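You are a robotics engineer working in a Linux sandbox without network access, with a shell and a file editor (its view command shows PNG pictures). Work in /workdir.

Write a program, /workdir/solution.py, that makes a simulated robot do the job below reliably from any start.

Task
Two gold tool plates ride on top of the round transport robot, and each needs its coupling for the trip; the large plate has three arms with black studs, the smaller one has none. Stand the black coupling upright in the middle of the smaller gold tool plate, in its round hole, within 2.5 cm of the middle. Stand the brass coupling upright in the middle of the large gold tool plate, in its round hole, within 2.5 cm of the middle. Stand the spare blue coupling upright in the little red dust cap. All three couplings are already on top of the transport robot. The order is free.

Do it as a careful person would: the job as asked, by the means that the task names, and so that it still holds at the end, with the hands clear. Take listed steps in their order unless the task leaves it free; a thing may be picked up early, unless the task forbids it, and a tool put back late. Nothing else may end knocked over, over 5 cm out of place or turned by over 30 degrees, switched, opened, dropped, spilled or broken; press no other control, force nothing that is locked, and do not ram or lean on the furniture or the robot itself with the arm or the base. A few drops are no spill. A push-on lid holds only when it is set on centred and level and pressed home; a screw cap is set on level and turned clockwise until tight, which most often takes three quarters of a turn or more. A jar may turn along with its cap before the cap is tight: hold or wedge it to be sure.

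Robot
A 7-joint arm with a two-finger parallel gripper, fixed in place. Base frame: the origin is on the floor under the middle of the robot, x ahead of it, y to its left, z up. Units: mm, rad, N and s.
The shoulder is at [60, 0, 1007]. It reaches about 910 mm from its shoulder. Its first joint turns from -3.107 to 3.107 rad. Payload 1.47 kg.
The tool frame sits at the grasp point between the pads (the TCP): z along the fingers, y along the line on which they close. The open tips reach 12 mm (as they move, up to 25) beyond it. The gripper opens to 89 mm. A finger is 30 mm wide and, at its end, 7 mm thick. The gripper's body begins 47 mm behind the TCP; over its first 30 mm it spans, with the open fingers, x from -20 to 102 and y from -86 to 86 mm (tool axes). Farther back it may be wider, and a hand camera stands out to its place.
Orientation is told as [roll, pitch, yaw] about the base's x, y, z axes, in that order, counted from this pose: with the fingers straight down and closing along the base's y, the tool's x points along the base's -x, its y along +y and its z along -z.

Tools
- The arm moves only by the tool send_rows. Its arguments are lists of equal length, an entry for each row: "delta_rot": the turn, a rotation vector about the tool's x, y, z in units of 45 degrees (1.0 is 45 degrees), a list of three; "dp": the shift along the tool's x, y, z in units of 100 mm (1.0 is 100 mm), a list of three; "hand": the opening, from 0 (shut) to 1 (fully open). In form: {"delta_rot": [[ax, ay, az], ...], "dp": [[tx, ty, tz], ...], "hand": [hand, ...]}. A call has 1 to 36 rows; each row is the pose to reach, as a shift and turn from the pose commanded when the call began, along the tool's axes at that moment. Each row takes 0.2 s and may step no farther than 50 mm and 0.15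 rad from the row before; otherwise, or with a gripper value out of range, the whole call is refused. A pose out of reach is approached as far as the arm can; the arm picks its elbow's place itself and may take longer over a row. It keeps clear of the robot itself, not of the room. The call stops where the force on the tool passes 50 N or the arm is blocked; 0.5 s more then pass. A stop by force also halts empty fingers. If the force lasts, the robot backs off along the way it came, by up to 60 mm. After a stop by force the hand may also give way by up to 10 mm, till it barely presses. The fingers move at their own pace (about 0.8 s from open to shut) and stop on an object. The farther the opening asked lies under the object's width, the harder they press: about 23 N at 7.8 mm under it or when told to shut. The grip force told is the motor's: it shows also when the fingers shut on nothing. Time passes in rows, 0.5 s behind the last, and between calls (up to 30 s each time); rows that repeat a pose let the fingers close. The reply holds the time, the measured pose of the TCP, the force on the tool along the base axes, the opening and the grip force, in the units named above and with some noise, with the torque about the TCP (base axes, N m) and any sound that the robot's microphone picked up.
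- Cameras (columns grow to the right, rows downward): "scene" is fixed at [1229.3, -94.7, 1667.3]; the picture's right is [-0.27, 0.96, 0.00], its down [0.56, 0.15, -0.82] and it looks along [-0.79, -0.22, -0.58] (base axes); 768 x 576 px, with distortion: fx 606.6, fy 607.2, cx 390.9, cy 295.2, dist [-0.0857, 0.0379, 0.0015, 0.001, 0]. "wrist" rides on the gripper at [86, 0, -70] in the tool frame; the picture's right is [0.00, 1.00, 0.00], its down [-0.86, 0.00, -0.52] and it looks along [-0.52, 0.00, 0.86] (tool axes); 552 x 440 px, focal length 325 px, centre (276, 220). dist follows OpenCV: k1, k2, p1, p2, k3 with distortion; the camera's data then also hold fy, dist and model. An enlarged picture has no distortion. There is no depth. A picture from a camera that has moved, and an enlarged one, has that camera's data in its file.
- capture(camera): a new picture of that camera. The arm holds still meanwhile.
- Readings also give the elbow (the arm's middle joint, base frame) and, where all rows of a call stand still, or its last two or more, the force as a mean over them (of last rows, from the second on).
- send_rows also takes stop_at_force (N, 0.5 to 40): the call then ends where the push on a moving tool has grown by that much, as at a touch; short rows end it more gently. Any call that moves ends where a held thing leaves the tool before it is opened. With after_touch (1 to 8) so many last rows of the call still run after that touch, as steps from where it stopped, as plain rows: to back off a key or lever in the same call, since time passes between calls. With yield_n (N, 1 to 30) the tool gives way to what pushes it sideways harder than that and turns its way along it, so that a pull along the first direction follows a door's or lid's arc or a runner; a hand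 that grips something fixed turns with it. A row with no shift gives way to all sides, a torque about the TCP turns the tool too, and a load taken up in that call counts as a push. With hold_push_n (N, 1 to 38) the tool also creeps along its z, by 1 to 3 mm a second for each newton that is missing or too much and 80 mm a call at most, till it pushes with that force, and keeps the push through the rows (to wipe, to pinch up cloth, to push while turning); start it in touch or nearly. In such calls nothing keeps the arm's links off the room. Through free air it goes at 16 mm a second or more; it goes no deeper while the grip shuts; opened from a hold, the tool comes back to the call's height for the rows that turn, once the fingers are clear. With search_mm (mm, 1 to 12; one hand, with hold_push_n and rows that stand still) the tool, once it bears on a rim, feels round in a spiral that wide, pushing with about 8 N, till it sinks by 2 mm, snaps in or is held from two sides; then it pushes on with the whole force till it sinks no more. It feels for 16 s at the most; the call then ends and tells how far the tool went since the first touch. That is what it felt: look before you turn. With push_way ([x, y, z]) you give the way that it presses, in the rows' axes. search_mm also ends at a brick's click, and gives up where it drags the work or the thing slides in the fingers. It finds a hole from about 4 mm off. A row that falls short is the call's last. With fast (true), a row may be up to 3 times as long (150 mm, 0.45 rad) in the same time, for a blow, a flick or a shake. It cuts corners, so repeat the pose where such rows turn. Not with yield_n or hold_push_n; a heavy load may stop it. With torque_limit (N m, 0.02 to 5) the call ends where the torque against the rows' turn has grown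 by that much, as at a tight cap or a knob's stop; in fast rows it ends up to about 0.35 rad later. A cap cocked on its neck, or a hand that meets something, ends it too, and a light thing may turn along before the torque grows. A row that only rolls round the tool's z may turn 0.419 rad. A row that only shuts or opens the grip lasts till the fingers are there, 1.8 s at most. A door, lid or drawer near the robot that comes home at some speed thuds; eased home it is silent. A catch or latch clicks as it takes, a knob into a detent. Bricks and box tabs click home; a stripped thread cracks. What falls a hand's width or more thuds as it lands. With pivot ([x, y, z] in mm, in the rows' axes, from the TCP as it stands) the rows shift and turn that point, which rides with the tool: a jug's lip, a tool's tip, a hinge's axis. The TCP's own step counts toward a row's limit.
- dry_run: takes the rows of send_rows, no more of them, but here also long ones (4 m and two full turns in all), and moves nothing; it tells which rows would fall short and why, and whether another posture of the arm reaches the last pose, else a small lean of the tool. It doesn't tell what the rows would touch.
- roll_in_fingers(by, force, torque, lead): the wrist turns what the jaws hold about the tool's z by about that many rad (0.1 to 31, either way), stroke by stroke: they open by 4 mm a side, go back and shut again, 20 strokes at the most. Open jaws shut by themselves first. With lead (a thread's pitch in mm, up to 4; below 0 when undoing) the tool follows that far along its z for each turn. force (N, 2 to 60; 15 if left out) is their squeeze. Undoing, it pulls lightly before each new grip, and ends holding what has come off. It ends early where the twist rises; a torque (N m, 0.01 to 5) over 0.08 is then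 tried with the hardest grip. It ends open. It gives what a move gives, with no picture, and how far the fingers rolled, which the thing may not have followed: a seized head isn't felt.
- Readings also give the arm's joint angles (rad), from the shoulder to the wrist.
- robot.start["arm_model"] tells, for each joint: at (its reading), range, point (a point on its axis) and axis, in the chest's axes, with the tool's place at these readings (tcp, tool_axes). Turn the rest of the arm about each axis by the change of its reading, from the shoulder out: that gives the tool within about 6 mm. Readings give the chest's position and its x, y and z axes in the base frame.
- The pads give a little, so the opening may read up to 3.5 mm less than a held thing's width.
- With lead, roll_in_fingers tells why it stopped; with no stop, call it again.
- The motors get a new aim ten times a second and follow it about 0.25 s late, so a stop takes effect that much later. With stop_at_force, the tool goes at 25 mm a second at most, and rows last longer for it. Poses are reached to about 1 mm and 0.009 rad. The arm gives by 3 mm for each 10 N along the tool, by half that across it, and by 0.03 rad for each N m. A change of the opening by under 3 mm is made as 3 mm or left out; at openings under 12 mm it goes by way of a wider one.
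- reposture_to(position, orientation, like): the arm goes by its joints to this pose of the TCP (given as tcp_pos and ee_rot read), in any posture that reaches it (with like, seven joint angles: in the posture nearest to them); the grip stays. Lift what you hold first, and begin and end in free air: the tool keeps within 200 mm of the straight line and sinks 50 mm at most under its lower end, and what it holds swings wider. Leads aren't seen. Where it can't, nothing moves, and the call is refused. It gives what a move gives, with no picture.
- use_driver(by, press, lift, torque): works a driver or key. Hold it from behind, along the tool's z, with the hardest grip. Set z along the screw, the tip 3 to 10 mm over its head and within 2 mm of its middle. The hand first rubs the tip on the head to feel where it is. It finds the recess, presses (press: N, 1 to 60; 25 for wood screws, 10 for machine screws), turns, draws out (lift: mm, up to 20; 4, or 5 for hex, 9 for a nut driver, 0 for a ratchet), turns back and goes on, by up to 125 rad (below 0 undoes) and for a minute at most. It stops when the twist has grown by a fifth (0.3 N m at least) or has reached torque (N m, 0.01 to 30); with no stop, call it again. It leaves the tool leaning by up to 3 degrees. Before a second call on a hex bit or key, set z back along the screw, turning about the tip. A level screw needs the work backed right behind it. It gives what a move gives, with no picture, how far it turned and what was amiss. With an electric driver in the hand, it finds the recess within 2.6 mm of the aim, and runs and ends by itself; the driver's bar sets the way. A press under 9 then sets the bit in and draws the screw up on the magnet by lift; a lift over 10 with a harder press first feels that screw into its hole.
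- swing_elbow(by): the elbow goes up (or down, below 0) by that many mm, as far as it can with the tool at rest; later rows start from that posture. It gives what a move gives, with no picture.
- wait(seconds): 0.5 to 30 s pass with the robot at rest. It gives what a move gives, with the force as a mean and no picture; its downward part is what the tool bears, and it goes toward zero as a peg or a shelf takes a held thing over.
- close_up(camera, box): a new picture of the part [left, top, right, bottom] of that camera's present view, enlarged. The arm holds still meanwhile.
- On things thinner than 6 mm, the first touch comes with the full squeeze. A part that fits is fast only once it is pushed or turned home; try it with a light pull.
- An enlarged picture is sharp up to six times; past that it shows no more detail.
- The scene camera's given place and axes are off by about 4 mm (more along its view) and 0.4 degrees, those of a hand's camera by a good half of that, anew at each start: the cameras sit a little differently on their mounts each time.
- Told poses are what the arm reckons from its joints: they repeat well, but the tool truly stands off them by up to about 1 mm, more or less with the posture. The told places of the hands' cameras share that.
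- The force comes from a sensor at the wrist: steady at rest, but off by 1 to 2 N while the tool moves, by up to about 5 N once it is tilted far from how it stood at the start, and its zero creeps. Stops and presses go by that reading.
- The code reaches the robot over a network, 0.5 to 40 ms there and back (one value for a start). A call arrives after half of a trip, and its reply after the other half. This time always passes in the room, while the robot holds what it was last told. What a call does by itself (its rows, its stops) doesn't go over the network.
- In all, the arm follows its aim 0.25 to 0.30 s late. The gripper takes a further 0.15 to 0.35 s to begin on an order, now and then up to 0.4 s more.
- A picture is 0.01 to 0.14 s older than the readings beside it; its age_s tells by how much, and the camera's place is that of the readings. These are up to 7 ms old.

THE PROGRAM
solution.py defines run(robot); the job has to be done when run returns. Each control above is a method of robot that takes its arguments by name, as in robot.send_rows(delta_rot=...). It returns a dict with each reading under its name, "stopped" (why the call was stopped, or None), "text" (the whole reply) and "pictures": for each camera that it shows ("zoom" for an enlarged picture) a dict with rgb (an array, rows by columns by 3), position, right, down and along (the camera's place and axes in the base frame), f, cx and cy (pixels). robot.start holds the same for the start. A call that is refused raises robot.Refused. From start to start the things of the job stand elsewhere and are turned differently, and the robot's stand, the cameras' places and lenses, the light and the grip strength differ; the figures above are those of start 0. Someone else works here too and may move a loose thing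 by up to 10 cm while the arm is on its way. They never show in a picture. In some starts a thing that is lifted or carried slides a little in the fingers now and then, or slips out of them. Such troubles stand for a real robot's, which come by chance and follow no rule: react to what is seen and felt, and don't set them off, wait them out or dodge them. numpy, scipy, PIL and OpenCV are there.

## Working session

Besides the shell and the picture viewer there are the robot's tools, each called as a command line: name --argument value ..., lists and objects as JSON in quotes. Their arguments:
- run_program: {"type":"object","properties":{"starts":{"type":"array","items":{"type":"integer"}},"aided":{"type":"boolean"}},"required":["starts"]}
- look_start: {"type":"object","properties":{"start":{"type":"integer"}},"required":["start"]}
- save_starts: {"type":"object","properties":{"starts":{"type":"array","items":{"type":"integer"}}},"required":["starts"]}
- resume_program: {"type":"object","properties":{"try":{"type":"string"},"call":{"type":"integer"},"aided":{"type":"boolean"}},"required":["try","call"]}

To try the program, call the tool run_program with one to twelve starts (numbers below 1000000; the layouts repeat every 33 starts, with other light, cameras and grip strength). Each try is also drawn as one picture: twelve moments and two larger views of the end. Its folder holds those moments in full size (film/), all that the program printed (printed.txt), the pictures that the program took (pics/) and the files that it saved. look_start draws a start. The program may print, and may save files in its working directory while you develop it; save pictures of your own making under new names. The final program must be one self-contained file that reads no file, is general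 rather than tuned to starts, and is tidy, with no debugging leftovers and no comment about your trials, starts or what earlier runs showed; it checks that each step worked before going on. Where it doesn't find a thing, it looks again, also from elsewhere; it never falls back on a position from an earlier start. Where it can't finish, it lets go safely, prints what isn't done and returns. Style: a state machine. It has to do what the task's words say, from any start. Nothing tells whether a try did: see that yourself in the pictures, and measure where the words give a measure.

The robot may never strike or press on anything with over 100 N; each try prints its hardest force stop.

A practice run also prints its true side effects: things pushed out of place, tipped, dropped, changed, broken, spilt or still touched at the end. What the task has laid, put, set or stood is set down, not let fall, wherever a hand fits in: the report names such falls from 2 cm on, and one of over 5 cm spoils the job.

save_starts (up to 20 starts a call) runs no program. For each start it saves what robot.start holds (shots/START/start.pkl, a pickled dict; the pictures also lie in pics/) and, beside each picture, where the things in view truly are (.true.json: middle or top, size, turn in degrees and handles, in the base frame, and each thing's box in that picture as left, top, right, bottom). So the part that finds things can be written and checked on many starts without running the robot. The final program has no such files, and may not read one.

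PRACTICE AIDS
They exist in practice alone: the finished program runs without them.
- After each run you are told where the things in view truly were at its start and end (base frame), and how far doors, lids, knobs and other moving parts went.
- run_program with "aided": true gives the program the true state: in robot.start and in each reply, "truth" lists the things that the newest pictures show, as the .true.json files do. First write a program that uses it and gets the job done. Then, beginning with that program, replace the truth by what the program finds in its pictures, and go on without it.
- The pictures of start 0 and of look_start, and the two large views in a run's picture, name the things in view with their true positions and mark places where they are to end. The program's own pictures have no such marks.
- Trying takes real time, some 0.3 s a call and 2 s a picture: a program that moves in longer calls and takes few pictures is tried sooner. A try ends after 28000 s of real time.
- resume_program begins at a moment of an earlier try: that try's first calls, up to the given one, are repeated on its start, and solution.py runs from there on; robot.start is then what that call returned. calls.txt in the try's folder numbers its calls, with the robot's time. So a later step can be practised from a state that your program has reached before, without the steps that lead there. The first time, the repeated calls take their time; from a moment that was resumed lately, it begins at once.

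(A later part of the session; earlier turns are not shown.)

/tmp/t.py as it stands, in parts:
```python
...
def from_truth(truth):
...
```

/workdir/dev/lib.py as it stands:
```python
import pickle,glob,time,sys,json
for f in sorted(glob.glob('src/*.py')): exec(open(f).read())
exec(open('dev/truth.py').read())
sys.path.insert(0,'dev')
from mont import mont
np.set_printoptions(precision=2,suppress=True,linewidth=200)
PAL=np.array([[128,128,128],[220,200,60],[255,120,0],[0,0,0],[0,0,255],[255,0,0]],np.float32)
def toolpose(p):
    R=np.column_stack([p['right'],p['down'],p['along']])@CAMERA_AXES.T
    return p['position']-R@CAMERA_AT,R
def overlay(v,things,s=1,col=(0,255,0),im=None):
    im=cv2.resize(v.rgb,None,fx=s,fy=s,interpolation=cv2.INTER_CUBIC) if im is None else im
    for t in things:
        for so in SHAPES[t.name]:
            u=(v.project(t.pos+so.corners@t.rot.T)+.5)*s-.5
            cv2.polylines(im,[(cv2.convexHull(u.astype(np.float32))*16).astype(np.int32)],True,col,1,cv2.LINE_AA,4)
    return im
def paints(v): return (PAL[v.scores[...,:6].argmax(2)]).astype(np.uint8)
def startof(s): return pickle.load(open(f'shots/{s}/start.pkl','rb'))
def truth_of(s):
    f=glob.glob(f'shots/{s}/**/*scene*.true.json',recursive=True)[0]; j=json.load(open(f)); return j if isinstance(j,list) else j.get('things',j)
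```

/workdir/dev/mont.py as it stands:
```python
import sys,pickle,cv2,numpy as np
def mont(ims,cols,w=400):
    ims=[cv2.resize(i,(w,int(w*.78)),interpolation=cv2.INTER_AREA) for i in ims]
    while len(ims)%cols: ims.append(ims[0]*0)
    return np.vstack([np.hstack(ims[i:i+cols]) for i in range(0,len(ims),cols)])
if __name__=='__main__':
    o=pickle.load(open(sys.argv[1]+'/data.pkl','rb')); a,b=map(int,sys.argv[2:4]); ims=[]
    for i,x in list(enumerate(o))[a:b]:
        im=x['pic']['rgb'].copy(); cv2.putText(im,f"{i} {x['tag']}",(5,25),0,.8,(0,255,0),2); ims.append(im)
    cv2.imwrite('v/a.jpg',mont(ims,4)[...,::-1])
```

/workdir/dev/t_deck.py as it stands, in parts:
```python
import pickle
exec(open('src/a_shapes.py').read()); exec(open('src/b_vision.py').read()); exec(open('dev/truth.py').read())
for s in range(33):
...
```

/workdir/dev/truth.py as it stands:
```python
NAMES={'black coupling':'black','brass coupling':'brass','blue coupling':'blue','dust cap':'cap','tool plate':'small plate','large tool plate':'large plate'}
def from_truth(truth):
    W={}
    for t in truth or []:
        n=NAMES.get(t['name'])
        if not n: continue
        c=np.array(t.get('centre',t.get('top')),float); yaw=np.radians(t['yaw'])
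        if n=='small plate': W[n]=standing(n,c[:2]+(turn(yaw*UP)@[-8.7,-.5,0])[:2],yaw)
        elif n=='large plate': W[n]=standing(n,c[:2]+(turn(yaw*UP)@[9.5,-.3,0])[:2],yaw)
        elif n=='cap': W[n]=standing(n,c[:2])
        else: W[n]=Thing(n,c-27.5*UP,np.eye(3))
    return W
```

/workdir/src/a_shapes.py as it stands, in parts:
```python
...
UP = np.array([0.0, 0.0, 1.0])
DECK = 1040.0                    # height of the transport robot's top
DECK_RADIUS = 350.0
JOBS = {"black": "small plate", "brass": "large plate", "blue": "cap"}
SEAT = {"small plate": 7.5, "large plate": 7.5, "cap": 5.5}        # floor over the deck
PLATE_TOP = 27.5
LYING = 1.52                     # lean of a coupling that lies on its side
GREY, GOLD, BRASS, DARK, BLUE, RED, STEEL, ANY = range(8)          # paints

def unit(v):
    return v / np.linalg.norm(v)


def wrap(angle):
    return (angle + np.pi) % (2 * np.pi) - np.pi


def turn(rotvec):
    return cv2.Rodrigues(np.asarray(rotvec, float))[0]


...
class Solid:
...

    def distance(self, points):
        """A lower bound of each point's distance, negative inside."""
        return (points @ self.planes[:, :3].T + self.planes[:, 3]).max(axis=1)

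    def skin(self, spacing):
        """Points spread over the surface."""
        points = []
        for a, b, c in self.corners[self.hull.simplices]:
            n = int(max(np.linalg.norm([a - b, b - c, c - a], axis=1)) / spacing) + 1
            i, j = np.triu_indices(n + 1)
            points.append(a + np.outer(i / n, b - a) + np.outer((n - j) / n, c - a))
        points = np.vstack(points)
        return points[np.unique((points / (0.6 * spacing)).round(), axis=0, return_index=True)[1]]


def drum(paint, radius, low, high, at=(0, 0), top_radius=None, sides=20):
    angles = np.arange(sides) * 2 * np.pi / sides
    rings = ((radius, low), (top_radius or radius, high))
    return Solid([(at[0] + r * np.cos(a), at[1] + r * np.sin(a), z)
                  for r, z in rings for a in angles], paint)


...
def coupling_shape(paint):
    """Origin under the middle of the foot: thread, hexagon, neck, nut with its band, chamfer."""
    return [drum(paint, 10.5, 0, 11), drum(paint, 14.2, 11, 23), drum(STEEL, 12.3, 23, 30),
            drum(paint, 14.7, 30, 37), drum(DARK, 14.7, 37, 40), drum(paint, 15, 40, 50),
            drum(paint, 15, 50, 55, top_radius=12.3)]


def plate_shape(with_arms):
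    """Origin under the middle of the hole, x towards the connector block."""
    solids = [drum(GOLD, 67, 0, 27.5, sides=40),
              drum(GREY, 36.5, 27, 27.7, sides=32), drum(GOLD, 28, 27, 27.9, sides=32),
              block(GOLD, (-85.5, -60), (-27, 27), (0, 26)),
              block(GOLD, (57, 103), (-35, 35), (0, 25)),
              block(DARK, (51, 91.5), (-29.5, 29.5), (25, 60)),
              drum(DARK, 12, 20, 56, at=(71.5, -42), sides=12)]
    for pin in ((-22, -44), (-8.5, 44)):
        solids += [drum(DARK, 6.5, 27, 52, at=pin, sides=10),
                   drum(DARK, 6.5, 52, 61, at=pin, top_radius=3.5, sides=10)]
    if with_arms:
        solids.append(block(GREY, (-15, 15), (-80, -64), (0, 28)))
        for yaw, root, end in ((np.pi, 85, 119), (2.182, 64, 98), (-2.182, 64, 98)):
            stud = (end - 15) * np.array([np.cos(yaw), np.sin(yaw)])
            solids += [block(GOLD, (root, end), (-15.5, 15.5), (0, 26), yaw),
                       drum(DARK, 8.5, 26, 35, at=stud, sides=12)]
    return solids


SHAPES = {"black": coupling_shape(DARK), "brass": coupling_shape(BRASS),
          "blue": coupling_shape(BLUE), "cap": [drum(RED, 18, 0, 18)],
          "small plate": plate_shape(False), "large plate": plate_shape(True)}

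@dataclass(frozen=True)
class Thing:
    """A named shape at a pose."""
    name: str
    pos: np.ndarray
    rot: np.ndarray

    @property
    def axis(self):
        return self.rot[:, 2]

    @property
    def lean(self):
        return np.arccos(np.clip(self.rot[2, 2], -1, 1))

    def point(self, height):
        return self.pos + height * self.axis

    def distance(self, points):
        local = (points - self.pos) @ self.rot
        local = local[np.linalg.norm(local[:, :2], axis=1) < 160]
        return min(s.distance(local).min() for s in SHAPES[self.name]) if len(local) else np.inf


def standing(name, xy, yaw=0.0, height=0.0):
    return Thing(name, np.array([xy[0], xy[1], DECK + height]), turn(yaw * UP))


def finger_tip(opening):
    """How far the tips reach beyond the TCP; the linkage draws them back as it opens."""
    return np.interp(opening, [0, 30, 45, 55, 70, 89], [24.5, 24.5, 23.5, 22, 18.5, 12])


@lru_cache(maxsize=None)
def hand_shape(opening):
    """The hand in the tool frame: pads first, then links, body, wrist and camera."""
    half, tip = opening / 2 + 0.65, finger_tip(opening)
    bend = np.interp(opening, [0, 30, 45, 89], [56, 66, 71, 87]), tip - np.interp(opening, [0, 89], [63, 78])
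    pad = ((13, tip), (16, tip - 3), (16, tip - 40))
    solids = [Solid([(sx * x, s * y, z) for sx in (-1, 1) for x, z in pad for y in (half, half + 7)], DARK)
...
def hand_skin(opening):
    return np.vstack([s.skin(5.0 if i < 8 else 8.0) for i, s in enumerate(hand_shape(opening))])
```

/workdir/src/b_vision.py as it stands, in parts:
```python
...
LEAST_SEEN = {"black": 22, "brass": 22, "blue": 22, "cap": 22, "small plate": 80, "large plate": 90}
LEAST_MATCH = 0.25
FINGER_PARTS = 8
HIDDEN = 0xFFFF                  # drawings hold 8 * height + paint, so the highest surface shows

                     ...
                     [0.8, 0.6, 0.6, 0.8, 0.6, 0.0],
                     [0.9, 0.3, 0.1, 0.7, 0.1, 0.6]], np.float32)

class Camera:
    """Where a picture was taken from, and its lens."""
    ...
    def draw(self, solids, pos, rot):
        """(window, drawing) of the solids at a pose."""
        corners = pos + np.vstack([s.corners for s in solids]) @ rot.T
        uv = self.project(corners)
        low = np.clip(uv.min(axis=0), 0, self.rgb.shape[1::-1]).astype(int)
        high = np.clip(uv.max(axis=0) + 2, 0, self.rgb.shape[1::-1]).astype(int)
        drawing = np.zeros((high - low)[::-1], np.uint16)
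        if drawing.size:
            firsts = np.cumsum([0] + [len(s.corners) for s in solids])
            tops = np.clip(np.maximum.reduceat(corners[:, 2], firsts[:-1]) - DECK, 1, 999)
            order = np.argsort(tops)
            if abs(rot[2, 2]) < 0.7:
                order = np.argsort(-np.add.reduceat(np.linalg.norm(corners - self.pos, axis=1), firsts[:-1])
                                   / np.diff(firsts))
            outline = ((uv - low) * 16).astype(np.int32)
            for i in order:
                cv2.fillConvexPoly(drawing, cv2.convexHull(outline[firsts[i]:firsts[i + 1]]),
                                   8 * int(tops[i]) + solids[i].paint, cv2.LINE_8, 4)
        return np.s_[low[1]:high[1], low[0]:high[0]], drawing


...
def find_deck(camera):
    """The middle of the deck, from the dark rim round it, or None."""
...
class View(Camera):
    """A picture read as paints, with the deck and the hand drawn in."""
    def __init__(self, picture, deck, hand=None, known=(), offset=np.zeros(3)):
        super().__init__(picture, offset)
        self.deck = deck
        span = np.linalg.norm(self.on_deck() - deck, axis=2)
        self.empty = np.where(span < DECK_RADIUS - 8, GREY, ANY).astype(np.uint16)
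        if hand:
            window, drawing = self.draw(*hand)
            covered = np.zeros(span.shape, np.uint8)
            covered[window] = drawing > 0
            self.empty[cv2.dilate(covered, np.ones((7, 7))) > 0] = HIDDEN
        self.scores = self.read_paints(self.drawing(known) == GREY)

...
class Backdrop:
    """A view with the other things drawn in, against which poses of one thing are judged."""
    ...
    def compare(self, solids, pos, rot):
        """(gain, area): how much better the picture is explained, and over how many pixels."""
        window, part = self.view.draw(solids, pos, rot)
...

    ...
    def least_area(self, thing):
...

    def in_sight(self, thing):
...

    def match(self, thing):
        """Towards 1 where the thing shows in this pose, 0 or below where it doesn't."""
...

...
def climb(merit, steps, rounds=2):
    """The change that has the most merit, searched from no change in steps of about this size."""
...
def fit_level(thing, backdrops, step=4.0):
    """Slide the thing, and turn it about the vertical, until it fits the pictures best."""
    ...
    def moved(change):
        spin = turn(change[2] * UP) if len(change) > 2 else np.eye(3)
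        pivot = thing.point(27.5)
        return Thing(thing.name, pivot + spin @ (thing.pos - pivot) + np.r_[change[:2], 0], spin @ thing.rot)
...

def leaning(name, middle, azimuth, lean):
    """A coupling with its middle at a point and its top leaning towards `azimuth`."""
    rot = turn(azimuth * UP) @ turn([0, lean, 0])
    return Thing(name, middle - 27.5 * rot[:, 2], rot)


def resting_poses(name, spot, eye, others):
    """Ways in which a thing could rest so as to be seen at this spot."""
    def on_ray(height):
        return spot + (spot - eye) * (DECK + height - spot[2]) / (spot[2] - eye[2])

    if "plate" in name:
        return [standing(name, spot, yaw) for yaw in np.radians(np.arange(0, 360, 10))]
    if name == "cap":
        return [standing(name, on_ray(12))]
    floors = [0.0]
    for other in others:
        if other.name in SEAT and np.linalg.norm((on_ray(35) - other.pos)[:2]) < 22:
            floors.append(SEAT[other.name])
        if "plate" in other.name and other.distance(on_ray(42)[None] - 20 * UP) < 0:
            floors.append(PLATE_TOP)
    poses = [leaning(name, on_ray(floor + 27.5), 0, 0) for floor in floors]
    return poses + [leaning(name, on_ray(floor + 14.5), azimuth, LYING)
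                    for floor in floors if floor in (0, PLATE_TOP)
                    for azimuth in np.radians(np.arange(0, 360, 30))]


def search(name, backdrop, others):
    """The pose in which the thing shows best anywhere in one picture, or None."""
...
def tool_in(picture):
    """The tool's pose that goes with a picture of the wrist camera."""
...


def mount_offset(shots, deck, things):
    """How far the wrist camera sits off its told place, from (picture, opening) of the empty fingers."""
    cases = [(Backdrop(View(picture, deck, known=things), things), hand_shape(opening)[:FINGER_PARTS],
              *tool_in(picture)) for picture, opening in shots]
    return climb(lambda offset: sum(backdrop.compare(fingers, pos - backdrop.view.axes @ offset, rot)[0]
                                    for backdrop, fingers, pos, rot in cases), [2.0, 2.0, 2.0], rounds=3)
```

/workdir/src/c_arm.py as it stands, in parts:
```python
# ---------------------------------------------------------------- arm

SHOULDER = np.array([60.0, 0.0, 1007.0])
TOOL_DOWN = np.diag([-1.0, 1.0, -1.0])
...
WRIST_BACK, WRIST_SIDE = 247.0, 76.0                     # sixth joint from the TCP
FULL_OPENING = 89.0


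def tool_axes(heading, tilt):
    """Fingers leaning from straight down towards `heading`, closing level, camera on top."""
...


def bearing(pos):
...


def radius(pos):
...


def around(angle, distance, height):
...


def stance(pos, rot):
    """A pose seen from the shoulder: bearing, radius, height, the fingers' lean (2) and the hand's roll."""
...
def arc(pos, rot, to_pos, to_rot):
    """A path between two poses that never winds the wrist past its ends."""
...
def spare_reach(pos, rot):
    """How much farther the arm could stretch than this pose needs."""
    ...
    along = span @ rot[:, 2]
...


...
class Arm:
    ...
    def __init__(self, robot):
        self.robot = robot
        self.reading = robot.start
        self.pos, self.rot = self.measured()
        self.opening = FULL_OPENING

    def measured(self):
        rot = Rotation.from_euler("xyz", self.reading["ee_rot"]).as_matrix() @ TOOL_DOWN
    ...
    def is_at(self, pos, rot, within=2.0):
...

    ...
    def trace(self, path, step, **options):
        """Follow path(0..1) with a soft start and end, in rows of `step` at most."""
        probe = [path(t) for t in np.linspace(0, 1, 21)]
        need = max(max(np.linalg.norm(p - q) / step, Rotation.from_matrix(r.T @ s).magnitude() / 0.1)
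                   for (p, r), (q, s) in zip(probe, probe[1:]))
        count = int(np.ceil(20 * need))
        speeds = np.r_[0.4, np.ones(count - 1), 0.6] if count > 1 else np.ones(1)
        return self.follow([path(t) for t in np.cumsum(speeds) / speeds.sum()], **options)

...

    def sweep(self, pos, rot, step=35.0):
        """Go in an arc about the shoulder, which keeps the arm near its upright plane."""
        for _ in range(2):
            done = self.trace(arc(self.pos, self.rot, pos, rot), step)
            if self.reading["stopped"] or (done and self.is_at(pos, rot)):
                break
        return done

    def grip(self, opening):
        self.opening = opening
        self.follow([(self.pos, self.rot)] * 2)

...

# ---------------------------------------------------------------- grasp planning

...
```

```bash
cd /workdir && python - <<'E'
# ---- shapes: a hole in the plates, its own paint
s=open('src/a_shapes.py').read()
s=s.replace("GREY, GOLD, BRASS, DARK, BLUE, RED, STEEL, ANY = range(8)          # paints",
"GREY, GOLD, BRASS, DARK, BLUE, RED, STEEL, HOLE, ROOM = range(9)   # paints")
s=s.replace("PLATE_TOP = 27.5\n","PLATE_TOP, HOLE_RADIUS = 27.5, 28.0\n")
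s=s.replace("drum(GOLD, 67, 0, 27.5, sides=40),","drum(GOLD, 67, 0, PLATE_TOP, sides=40),")
s=s.replace("drum(GREY, 36.5, 27, 27.7, sides=32), drum(GOLD, 28, 27, 27.9, sides=32),","drum(GREY, 36.5, 27, 27.7, sides=32), drum(HOLE, HOLE_RADIUS, 27, 27.9, sides=32),")
a=s.index("    def distance(self, points):\n        local"); b=s.index("def standing(")
s=s[:a]+'''    def distance(self, points):
        local = (points - self.pos) @ self.rot
        span = np.linalg.norm(local[:, :2], axis=1)
        near = span < (200 if "plate" in self.name else 100)
        if not near.any():
            return np.inf
        gaps = np.min([s.distance(local[near]) for s in SHAPES[self.name]], axis=0)
        if "plate" in self.name:
            gaps = np.maximum(gaps, np.minimum(HOLE_RADIUS - span[near], local[near, 2] - SEAT[self.name]))
        return gaps.min()

    def seen_from(self, pos, rot):
        """The same thing in the frame of a tool at this pose."""
        return Thing(self.name, rot.T @ (self.pos - pos), rot.T @ self.rot)

    def carried_to(self, pos, rot):
        """From the tool's frame back to the base frame."""
        return Thing(self.name, pos + rot @ self.pos, rot @ self.rot)


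'''+s[b:]
s=s.replace('''def finger_tip(opening):''','''def leaning(name, middle, azimuth, lean):
    """A coupling with its middle at a point and its top leaning towards `azimuth`."""
    rot = turn(azimuth * UP) @ turn([0, lean, 0])
    return Thing(name, middle - HALF_LENGTH * rot[:, 2], rot)


def finger_tip(opening):''')
s=s.replace('''    def point(self, height):
        return self.pos + height * self.axis
''','''    @property
    def middle(self):
        return self.pos + HALF_LENGTH * self.axis
''')
s=s.replace("LYING = 1.52                     # lean of a coupling that lies on its side\n","HALF_LENGTH = 27.5               # of a coupling\nLYING, LYING_HEIGHT = 1.52, 14.5                                   # its lean and middle on its side\n")
open('src/a_shapes.py','w').write(s)

s=open('src/b_vision.py').read()
a=s.index("def leaning("); b=s.index("def resting_poses(")
s=s[:a]+s[b:]
s=s.replace("thing.point(27.5)","thing.middle").replace("floor + 27.5","floor + HALF_LENGTH").replace("floor + 14.5","floor + LYING_HEIGHT")
s=s.replace("drawings hold 8 * height","drawings hold 16 * height").replace("HIDDEN = 0xFFFF     ","HIDDEN = 0xFFF0     ").replace("8 * int(tops[i])","16 * int(tops[i])").replace("& 7","& 15")
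s=s.replace("GREY, ANY)","GREY, ROOM)")
s=s.replace("                     [0.9, 0.3,","                     [0.1, 1.0, 0.8, 0.4, 0.0, 0.0],\n                     [0.9, 0.3,")
s+='''

def fit_free(thing, backdrops, step=3.0):
    """Fit a coupling's place and lean to pictures from several sides."""
    def moved(change):
        rot = thing.rot @ turn([*change[3:], 0])
        return Thing(thing.name, thing.middle + change[:3] - HALF_LENGTH * rot[:, 2], rot)
    best = moved(climb(lambda change: sum(b.gain(moved(change)) for b in backdrops), [step] * 3 + [step / 20] * 2))
    return leaning(best.name, best.middle, np.arctan2(best.axis[1], best.axis[0]), best.lean)


def coupling_pose(name, backdrops, others):
    """A coupling's pose from pictures taken from several sides, or None."""
    def gain(thing):
        return sum(b.gain(thing) for b in backdrops)

    sightings = [(search(name, b, others), b.view.pos) for b in backdrops]
    sightings = [(thing, eye) for thing, eye in sightings if thing]
    if not sightings:
        return None
    rests = [pose for thing, eye in sightings for pose in resting_poses(name, thing.middle, eye, others)]
    rests = sorted(rests, key=gain, reverse=True)[:4] + [thing for thing, _ in sightings]
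    rest = max((fit_level(pose, backdrops) for pose in rests), key=gain)

    middles = [rest.middle]
    if len(sightings) > 1:
        across = [np.eye(3) - np.outer(*[unit(thing.middle - eye)] * 2) for thing, eye in sightings]
        middles.append(np.linalg.lstsq(sum(across), sum(m @ eye for m, (_, eye) in zip(across, sightings)),
                                       rcond=None)[0])
    seeds = [leaning(name, middle, azimuth, lean) for middle in middles
             for lean in np.radians([5, 35, 65, 90, 115, 145, 175]) for azimuth in np.radians(np.arange(0, 360, 30))]
    seeds = sorted(seeds, key=gain, reverse=True)[:4]
    seeds += [Thing(name, s.pos + 2 * HALF_LENGTH * s.axis, s.rot * [-1, 1, -1]) for s in seeds[:2]]
    free = max((fit_free(seed, backdrops) for seed in seeds), key=gain)

    area = sum(b.least_area(rest) for b in backdrops)
    best = free if gain(free) - gain(rest) > 0.15 * area else rest
    return best if min(b.match(best) for b in backdrops) > LEAST_MATCH else None


def fit_held(thing, backdrop, closing):
    """Fit a held coupling, which may have slid or turned a little between the pads."""
    across = unit(np.cross(closing, thing.axis))
    grip = thing.pos + 41 * thing.axis
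    doubt = np.array([2.5, 1.0, 2.5, 0.06])

    def moved(change):
        spin = turn(change[3] * closing)
        shift = change[0] * across + change[1] * closing + change[2] * thing.axis
        return Thing(thing.name, grip + shift + spin @ (thing.pos - grip), spin @ thing.rot)
    return moved(climb(lambda change: backdrop.gain(moved(change)) - 15 * np.sum((change / doubt) ** 2), doubt))


class Eyes:
    """Takes pictures and keeps track of what stands where."""

    def __init__(self, robot, arm):
        self.robot, self.arm = robot, arm
        self.things = {}
        self.deck = None
        self.offset = np.zeros(3)
        self.seen_close = set()

    def others(self, name):
        return [thing for other, thing in self.things.items() if other != name]

    def picture(self, camera):
        return self.robot.capture(camera=camera)["pictures"][camera]

    def calibrate(self):
        """Needs the empty fingers in front of the deck."""
        picture = self.picture("wrist")
        offset = mount_offset(picture, self.arm.gap, self.deck, self.things.values())
        self.offset = offset if np.abs(offset).max() < 12 else np.zeros(3)
        self.update(self.wrist_view(picture))

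    def wrist_view(self, picture=None):
        picture = picture or self.picture("wrist")
        fingers = hand_shape(round(self.arm.gap))[:FINGER_PARTS]
        return View(picture, self.deck, (fingers, *tool_in(picture)), self.things.values(), self.offset)

    def survey(self, picture=None):
        """Look for the missing things with the scene camera."""
        picture = picture or self.picture("scene")
        if self.deck is None:
            self.deck = find_deck(Camera(picture))
        if self.deck is None:
            return
        view = View(picture, self.deck, (hand_shape(round(self.arm.gap)), self.arm.pos, self.arm.rot))
        found = []
        for name in SHAPES:
            thing = search(name, Backdrop(view, found), found)
            if thing:
                found.append(thing)
                self.things.setdefault(name, thing)

    def update(self, view, skip=()):
        """Refit what a wrist picture shows; returns the names of the things seen."""
        seen = set()
        for name in SHAPES:
            if name in skip:
                continue
            others = self.others(name)
            backdrop, thing = Backdrop(view, others), self.things.get(name)
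            if thing and not backdrop.in_sight(thing):
                continue
            thing = thing and fit_level(thing, [backdrop])
            if not thing or backdrop.match(thing) < GOOD_MATCH:
                fits = [fit for fit in (thing, search(name, backdrop, others)) if fit]
                thing = max(fits, key=backdrop.gain, default=None)
            if thing and backdrop.match(thing) > LEAST_MATCH:
                self.things[name] = thing
                seen.add(name)
        self.seen_close |= seen
        return seen

    def forget(self, name):
        self.things.pop(name, None)
        self.seen_close.discard(name)
'''
a=s.index("def mount_offset("); b=s.index("def fit_free(")
s=s[:a]+'''def mount_offset(picture, opening, deck, things):
    """How far the wrist camera sits off its told place, from a picture of the empty fingers."""
    backdrop = Backdrop(View(picture, deck, known=things), things)
    fingers, (pos, rot) = hand_shape(round(opening, 1))[:FINGER_PARTS], tool_in(picture)
    return climb(lambda offset: backdrop.compare(fingers, pos - backdrop.view.axes @ offset, rot)[0],
                 [2.0, 2.0, 2.0], rounds=3)


'''+s[b:]
s=s.replace("LEAST_MATCH = 0.25\n","LEAST_MATCH, GOOD_MATCH = 0.25, 0.55\n")
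open('src/b_vision.py','w').write(s)

s=open('src/a_shapes.py').read()
a=s.index("SHAPES = {"); b=s.index("@dataclass")
s=s[:a]+'''SHAPES = {"large plate": plate_shape(True), "small plate": plate_shape(False), "cap": [drum(RED, 18, 0, 18)],
          "blue": coupling_shape(BLUE), "brass": coupling_shape(BRASS), "black": coupling_shape(DARK)}


'''+s[b:]
s+='''

@lru_cache(maxsize=None)
def hand_corners(opening):
    return np.vstack([s.corners for s in hand_shape(opening)])
'''
open('src/a_shapes.py','w').write(s)

s=open('src/c_arm.py').read()
s=s[:s.index("# ---------------------------------------------------------------- grasp planning")].rstrip()+"\n"
s=s.replace("# ---------------------------------------------------------------- arm","\n\n# ---------------------------------------------------------------- arm")
s=s.replace("FULL_OPENING = 89.0\n","FULL_OPENING = 89\nTRAVEL_HEIGHT = DECK + 75.0      # of the lowest part that moves: over pins, blocks and seated couplings\n")
a=s.index("    def sweep("); b=s.index("    def grip(")
s=s[:a]+'''    def aloft(self, pos, rot):
        """The pose, raised so far that the hand and its load pass over everything."""
        corners = [hand_corners(round(self.gap)), hand_corners(self.opening or round(self.gap))]
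        if self.load:
            corners += [self.load.pos + s.corners @ self.load.rot.T for s in SHAPES[self.load.name]]
        return np.r_[pos[:2], max(pos[2], TRAVEL_HEIGHT - (np.vstack(corners) @ rot[2]).min())], rot

    def rise(self):
        pos, _ = self.aloft(self.pos, self.rot)
        return pos[2] - self.pos[2] < 0.5 or self.shift(pos, step=20.0)

    def travel(self, pos, rot):
        """Go over everything in an arc about the shoulder, which keeps the arm near its upright plane."""
        pos, rot = self.aloft(pos, rot)
        if not self.rise() and self.reading["stopped"]:
            return False
        for _ in range(2):
            path = arc(self.pos, self.rot, pos, rot)
            done = self.trace(lambda t: self.aloft(*path(t)), 25.0 if self.load else 35.0)
            if self.reading["stopped"] or (done and self.is_at(pos, rot)):
                break
        return done

'''+s[b:]
s=s.replace("        self.opening = FULL_OPENING\n","        self.opening = FULL_OPENING\n        self.load = None         # the held coupling in the tool frame\n")
s=s.replace("probe = [path(t) for t in np.linspace(0, 1, 21)]","probe = [(self.pos, self.rot)] + [path(t) for t in np.linspace(0.05, 1, 20)]")
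open('src/c_arm.py','w').write(s)
E
cat > src/d_plan.py <<'E'


# ---------------------------------------------------------------- planning

HOVER = 80.0                     # height over a grasp from which the hand comes down on it
ENOUGH_ROOM, LEAST_ROOM = 10.0, 1.0
PLACE_COSTS = {"seat": 0.0, "stand": 12.0, "lay": 24.0}


@dataclass(frozen=True)
class Stop:
    """A tool pose for picking or placing."""
    kind: str
    pos: np.ndarray
    rot: np.ndarray
    cost: float


def upright_hold(name, tilt):
    """A coupling in the tool frame, its nut across the pads with the tool leaning by `tilt`."""
    rot = tool_axes(0.0, tilt).T
    lowest_contact = np.array([-13.0 * min(1.0, tilt / 0.7), 0.0, 22.0])
    return Thing(name, lowest_contact - 33.0 * rot[:, 2], rot)


def side_hold(name, tilt, depth, lowest):
    """The same for any tilt: the tips go `depth` past the axis, which they meet from `lowest` upward."""
    rot = tool_axes(0.0, tilt).T
    tipward = rot[:, 0] * np.sign(np.sin(tilt))
    farthest = 14 * abs(tipward[0]) + 24 * tipward[2]
    axis = (farthest - depth) * tipward + np.outer(np.arange(-40, 60), rot[:, 2])
    on_pad = axis[(np.abs(axis[:, 0]) < 14) & (axis[:, 2] < 24)]
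    return Thing(name, on_pad[0] - lowest * rot[:, 2], rot)


def is_endwise(hold):
    return abs(hold.axis[1]) > 0.7


def hold_tilt(hold):
    """The tool's lean at which the held coupling is upright."""
    return np.arctan2(hold.axis[0], -hold.axis[2])


def pick_opening(hold):
    return 71 if is_endwise(hold) else 46


def free_opening(hold):
    return 66 if is_endwise(hold) else 39


def grasps(thing):
    """(cost, hold, tool axes) of the ways to take a coupling as it rests."""
    spins = [turn(angle * UP) for angle in np.radians(np.arange(0, 360, 10))]
    if thing.lean < 0.15:
        for tilt in np.radians(np.arange(10, 71, 5)):
            hold = upright_hold(thing.name, tilt)
            for side in np.radians(np.arange(-120, 121, 5)):
                yield 0.0, hold, tool_axes(bearing(thing.pos) + side, tilt)
        return
    for tilt in np.radians([*range(-150, -19, 10), *range(20, 80, 5), *range(80, 151, 10)]):
        for cost, depth, lowest in ((0, 11.5, 30), (3, 11.5, 15), (4, 7.5, 32), (7, 7.5, 14)):
            hold = side_hold(thing.name, tilt, depth, lowest)
            for spin in spins:
                yield cost, hold, thing.rot @ spin @ hold.rot.T
    for end in (-1, 1):
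        rot = turn([end * np.pi / 2, 0, 0])
        for aside, ahead in ((0, 11), (-5, 12), (5, 12), (-9, 13), (9, 13), (-9, 17), (9, 17)):
            hold = Thing(thing.name, np.array([aside, 0, ahead]) - HALF_LENGTH * rot[:, 2], rot)
            for spin in spins:
                yield 2 + abs(aside) / 4, hold, thing.rot @ spin @ rot.T


def strain(pos, rot):
    """A cost for poses that twist, stretch or fold the arm; infinite out of reach."""
    if rot[2, 2] > -0.33 or abs(rot[2, 1]) > 0.5:
        return np.inf
    spare = spare_reach(pos + HOVER * UP, rot)
    if spare < 6:
        return np.inf
    sideways, outward, roll = stance(pos, rot)[3:]
    if abs(roll) > 2.8:
        return np.inf
    return (1.5 * abs(roll) + 3 * abs(sideways) + 2 * np.hypot(sideways, outward) + 6 * abs(rot[2, 1])
            + max(0, 20 - spare) / 5 + max(0, spare - 350) / 30)


def crowding(pos, rot, opening, obstacles):
    """A cost for the hand coming near the deck or other things; infinite where it would touch."""
    skin = hand_skin(opening)
    points = pos + skin @ rot.T
    room = ((points[:, 2] - DECK) * np.where(skin[:, 2] > 10, 4, 1)).min()
    points = points[points[:, 2] < TRAVEL_HEIGHT + 20]
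    for obstacle in obstacles:
        room = min(room, obstacle.distance(points)) if room >= LEAST_ROOM else room
    return max(0, ENOUGH_ROOM - room) + 3 * max(0, 4 - room) if room >= LEAST_ROOM else np.inf


def free_spots(deck, obstacles, near):
    """(cost, place) of bare places on the deck within easy reach."""
    spots = []
    for distance in range(390, 640, 40):
        for aside in range(-280, 281, 40):
            spot = around(bearing(deck) + aside / distance, distance, DECK)
            room = min([o.distance(spot[None] + 15 * UP) for o in obstacles], default=np.inf)
            edge = DECK_RADIUS - np.linalg.norm(spot[:2] - deck)
            if min(room, edge) > 35:
                spots.append((max(0, 75 - room) / 8 + max(0, 110 - edge) / 15 + abs(distance - 450) / 60
                              + np.linalg.norm((spot - near)[:2]) / 200, spot))
    return sorted(spots, key=lambda spot: spot[0])[:8]


def placings(hold, goal, spots):
    """Ways to put a held coupling down: in its seat, or else upright or lying on a free spot."""
    tilt = hold_tilt(hold)
    if goal and not is_endwise(hold) and 0.15 < tilt < 1.3:
        foot = goal.pos + SEAT[goal.name] * UP
        for side in np.radians(np.arange(-90, 91, 5)):
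            rot = tool_axes(bearing(foot) + side, tilt)
            yield Stop("seat", foot - rot @ hold.pos, rot, 0.0)
    for cost, spot in spots:
        for heading in bearing(spot) + np.radians(np.arange(-150, 151, 30)):
            if is_endwise(hold):
                leans = np.radians([0, -20, 20, 40])
            else:
                leans = [tilt - np.sign(tilt) * LYING]
                rot = tool_axes(heading, tilt)
                yield Stop("stand", spot - rot @ hold.pos, rot, cost)
            for lean in leans:
                rot = tool_axes(heading, lean)
                yield Stop("lay", spot + LYING_HEIGHT * UP - rot @ hold.middle, rot, cost)


def best_place(hold, goal, spots, obstacles):
    """The cheapest way to put a held coupling down, or None."""
    stops = [replace(s, cost=s.cost + PLACE_COSTS[s.kind] + strain(s.pos, s.rot)) for s in placings(hold, goal, spots)]
    best, limit = None, np.inf
    for stop in sorted(stops, key=lambda s: s.cost):
        if stop.cost >= limit:
            break
        cost = stop.cost + crowding(stop.pos, stop.rot, free_opening(hold), obstacles)
        if cost < limit:
            best, limit = replace(stop, cost=cost), cost
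    return best


def best_move(thing, goal, spots, obstacles):
    """(hold, pick, place) of the cheapest way to bring a coupling nearer to its seat, or None."""
    picks = []
    for cost, hold, rot in grasps(thing):
        pos = thing.middle - rot @ hold.middle
        picks.append((hold, Stop("pick", pos, rot, cost + strain(pos, rot))))
    best, limit, places = None, np.inf, {}
    for hold, pick in sorted(picks, key=lambda option: option[1].cost):
        if pick.cost >= limit:
            break
        if id(hold) in places and (not places[id(hold)] or pick.cost + places[id(hold)].cost >= limit):
            continue
        cost = pick.cost + crowding(pick.pos, pick.rot, pick_opening(hold), obstacles)
        if cost < limit:
            if id(hold) not in places:
                places[id(hold)] = best_place(hold, goal, spots, obstacles)
            place = places[id(hold)]
            if place and cost + place.cost < limit:
                best, limit = (hold, replace(pick, cost=cost), place), cost + place.cost
    return best


def lookout(point, aside=0.0):
    """A tool pose from which the wrist camera sees a point on the deck clear of the fingers."""
    distance = np.interp(radius(point), [300, 500, 900, 1000], [255, 420, 760, 810])
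    tilt = np.interp(radius(point), [300, 500, 900], [0.35, 0.7, 1.08])
    angle = bearing(point) + aside / distance
    return around(angle, distance, DECK + 110), tool_axes(angle, tilt)
E
cat > dev/t_plan.py <<'E'
exec(open('dev/lib.py').read())
rng=np.random.default_rng(int(sys.argv[2]) if len(sys.argv)>2 else 0)
def desc(m):
    if not m: return 'NONE'
    h,a,b=m; return f"{'END' if is_endwise(h) else ''}t{np.degrees(hold_tilt(h)):.0f} pick {a.cost:.0f} {np.degrees(stance(a.pos,a.rot)[3:]).round().astype(int)} {b.kind} {b.cost:.0f} {np.degrees(stance(b.pos,b.rot)[3:]).round().astype(int)}"
for s in range(33):
    W=from_truth(truth_of(s)); deck=find_deck(Camera(startof(s)['pictures']['scene'])); out=''; t=time.time()
    if sys.argv[1]=='up':
        for n,g in JOBS.items():
            obs=[w for k,w in W.items() if k!=n]; m=best_move(W[n],W[g],free_spots(deck,obs,W[n].pos),obs)
            out+=f" | t{np.degrees(hold_tilt(m[0])):.0f} {m[1].cost:2.0f} {m[2].kind} {m[2].cost:2.0f}"; W[n]=standing(n,W[g].pos,0,SEAT[g])
        print(s,out,round(time.time()-t,1))
    else:
        n=list(JOBS)[s%3]; obs=[w for k,w in W.items() if k!=n]
        while 1:
            c=W[n].pos+np.r_[rng.normal(0,70,2),LYING_HEIGHT]; az=rng.uniform(-np.pi,np.pi); th=leaning(n,c,az,LYING)
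            pts=th.pos+np.vstack([x.corners for x in SHAPES[n]])@th.rot.T; d=min(o.distance(pts) for o in obs)
            if d>0 and np.linalg.norm(c[:2]-deck)<330: break
        m=best_move(th,W[JOBS[n]],free_spots(deck,obs,c),obs)
        print(s,f"r{radius(c):.0f} az{np.degrees(wrap(az-bearing(c))):.0f} gap{min(d,99):.0f}",desc(m),round(time.time()-t,1))
E
python dev/t_plan.py up; python dev/t_plan.py lie
```

```text
0  | t45  2 seat  2 | t40  1 seat  2 | t10  0 seat  0 1.2
1  | t50  2 seat  5 | t40  1 seat  3 | t10  0 seat  0 1.9
2  | t45  2 seat  2 | t55  2 seat  6 | t10  0 seat  0 1.2
3  | t50  2 seat  3 | t40  1 seat  2 | t25  1 seat  1 1.7
4  | t45  2 seat  5 | t40  1 seat  5 | t10  0 seat  0 2.0
5  | t45  2 seat  2 | t60  3 seat  3 | t10  0 seat  0 1.0
6  | t45  2 seat  5 | t60  2 seat  3 | t20  1 seat  1 1.4
7  | t35  2 seat  1 | t50  2 seat  5 | t10  0 seat  0 1.2
8  | t30  1 seat  5 | t50  2 seat  4 | t10  0 seat  0 1.9
9  | t40  1 seat  2 | t35  1 seat  2 | t10  0 seat  0 1.1
10  | t35  1 seat  1 | t55  2 seat  2 | t10  0 seat  0 0.9
11  | t40  1 seat  3 | t45  2 seat  5 | t10  0 seat  0 1.7
12  | t30  1 seat  3 | t35  1 seat  2 | t10  0 seat  0 1.5
13  | t55  2 seat  8 | t10  0 seat  1 | t10  0 seat  0 1.1
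14  | t45  2 seat  2 | t35  1 seat  3 | t10  0 seat  0 1.5
15  | t60  2 seat  5 | t50  2 seat  2 | t10  0 seat  0 0.9
16  | t50  2 seat  7 | t10  0 seat  2 | t30  1 seat  1 2.6
17  | t45  2 seat  7 | t30  1 seat  2 | t10  0 seat  0 1.7
18  | t50  2 seat  5 | t10  0 seat  2 | t40  1 seat  1 1.6
19  | t30  1 seat  2 | t55  2 seat  5 | t15  1 seat  1 1.7
20  | t45  2 seat  2 | t45  2 seat  2 | t10  0 seat  0 0.9
21  | t60  2 seat  3 | t50  2 seat  4 | t10  0 seat  0 1.8
22  | t50  2 seat  4 | t50  2 seat  5 | t10  0 seat  0 1.4
23  | t30  1 seat  3 | t45  2 seat  3 | t10  0 seat  0 1.5
24  | t35  1 seat  2 | t10  0 seat  2 | t10  0 seat  0 1.3
25  | t40  1 seat  2 | t10  0 seat  2 | t10  0 seat  0 1.3
26  | t40  1 seat  3 | t15  1 seat  2 | t10  0 seat  0 1.1
27  | t40  1 seat  3 | t50  2 seat  6 | t10  0 seat  0 1.5
28  | t55  2 seat  4 | t30  1 seat  2 | t10  0 seat  0 1.4
29  | t35  1 seat  1 | t10  0 seat  2 | t10  0 seat  0 1.4
30  | t30  1 seat  4 | t10  0 seat  2 | t10  0 seat  0 2.0
31  | t50  2 seat  5 | t60  2 seat  4 | t10  0 seat  0 1.4
32  | t50  2 seat  4 | t45  2 seat  4 | t10  0 seat  0 3.0
0 r523 az-142 gap22 t65 pick 5 [  14  -17 -140] seat 4 [ -6 -65  -5] 3.8
1 r666 az144 gap99 t65 pick 5 [-13 -18 143] seat 8 [ 51 -41  51] 5.9
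2 r507 az26 gap99 t70 pick 9 [-16  12  22] seat 4 [ 19 -67  16] 1.7
3 r543 az144 gap99 t65 pick 5 [-13 -18 143] seat 7 [-33 -56 -31] 2.9
4 r578 az108 gap52 t65 pick 5 [-21  -6 106] seat 10 [ 12 -64  10] 5.2
5 r524 az-125 gap99 t50 pick 6 [  31  -21 -124] seat 2 [  0 -50   0] 1.3
6 r412 az128 gap39 t60 pick 5 [-22 -16 126] stand 15 [  0 -60   0] 4.6
7 r668 az-44 gap22 t120 pick 3 [-23 -24 -43] lay 27 [  0 -33   0] 0.7
8 r494 az-53 gap19 t70 pick 12 [ 19   3 -49] seat 3 [  6 -70   5] 1.8
9 r521 az152 gap26 t70 pick 5 [ -8 -15 151] seat 5 [  0 -70   0] 2.7
10 r672 az-35 gap68 t120 pick 3 [-19 -27 -35] lay 28 [  0 -33   0] 1.2
11 r641 az-12 gap89 t110 pick 1 [ -5 -22 -12] lay 26 [  0 -23   0] 1.0
12 r478 az62 gap47 t60 pick 4 [-23  14  60] stand 15 [  0 -60   0] 6.6
13 r621 az108 gap22 t65 pick 6 [-21  -6 106] seat 5 [  0 -65   0] 4.8
14 r436 az-150 gap63 t50 pick 6 [  19  -32 -149] seat 2 [  0 -50   0] 2.0
15 r424 az55 gap99 t65 pick 3 [-18  13  52] seat 6 [ 28 -59  25] 2.4
16 r637 az-137 gap25 t65 pick 5 [  15  -16 -136] seat 9 [-57 -31 -62] 7.8
17 r403 az-169 gap14 t-50 pick 3 [  7 -36  11] stand 18 [ 42  26 -58] 1.4
18 r791 az7 gap57 t140 pick 2 [  6 -53   7] lay 28 [  0 -53   0] 0.4
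19 r440 az3 gap24 t65 pick 1 [-1 22  3] stand 16 [  0 -65   0] 3.1
20 r601 az-34 gap67 t100 pick 2 [ -7 -11 -33] lay 26 [  0 -13   0] 1.4
21 r690 az-175 gap83 t-30 pick 3 [  5 -57   5] stand 18 [ 26  16 -59] 0.7
22 r574 az115 gap1 t-90 pick 8 [  3   1 -65] lay 26 [0 3 0] 1.6
23 r642 az82 gap21 ENDt180 pick 10 [  2 -10  -8] lay 26 [0 0 0] 1.2
24 r495 az32 gap14 t70 pick 5 [-9 15 31] seat 8 [ 41 -57  36] 1.6
25 r469 az-172 gap29 t-40 pick 8 [ -1 -48  12] stand 17 [ 19  35 -29] 1.7
26 r500 az148 gap99 t45 pick 7 [-23 -35 147] seat 2 [  0 -45   0] 1.9
27 r436 az-68 gap22 t70 pick 3 [ 16   7 -65] seat 10 [-58 -39 -56] 2.8
28 r546 az-108 gap34 t65 pick 5 [  21   -6 -105] seat 8 [-54 -36 -56] 7.0
29 r435 az-147 gap34 t70 pick 5 [  10  -14 -146] seat 2 [  0 -70   0] 2.1
30 r467 az-146 gap32 t65 pick 5 [  13  -18 -145] seat 9 [ 59 -26  66] 5.3
31 r641 az143 gap39 t65 pick 5 [-14 -17 142] seat 6 [ 28 -59  25] 2.1
32 r511 az-35 gap3 ENDt180 pick 6 [ 7 -8 55] lay 25 [0 0 0] 1.0
```

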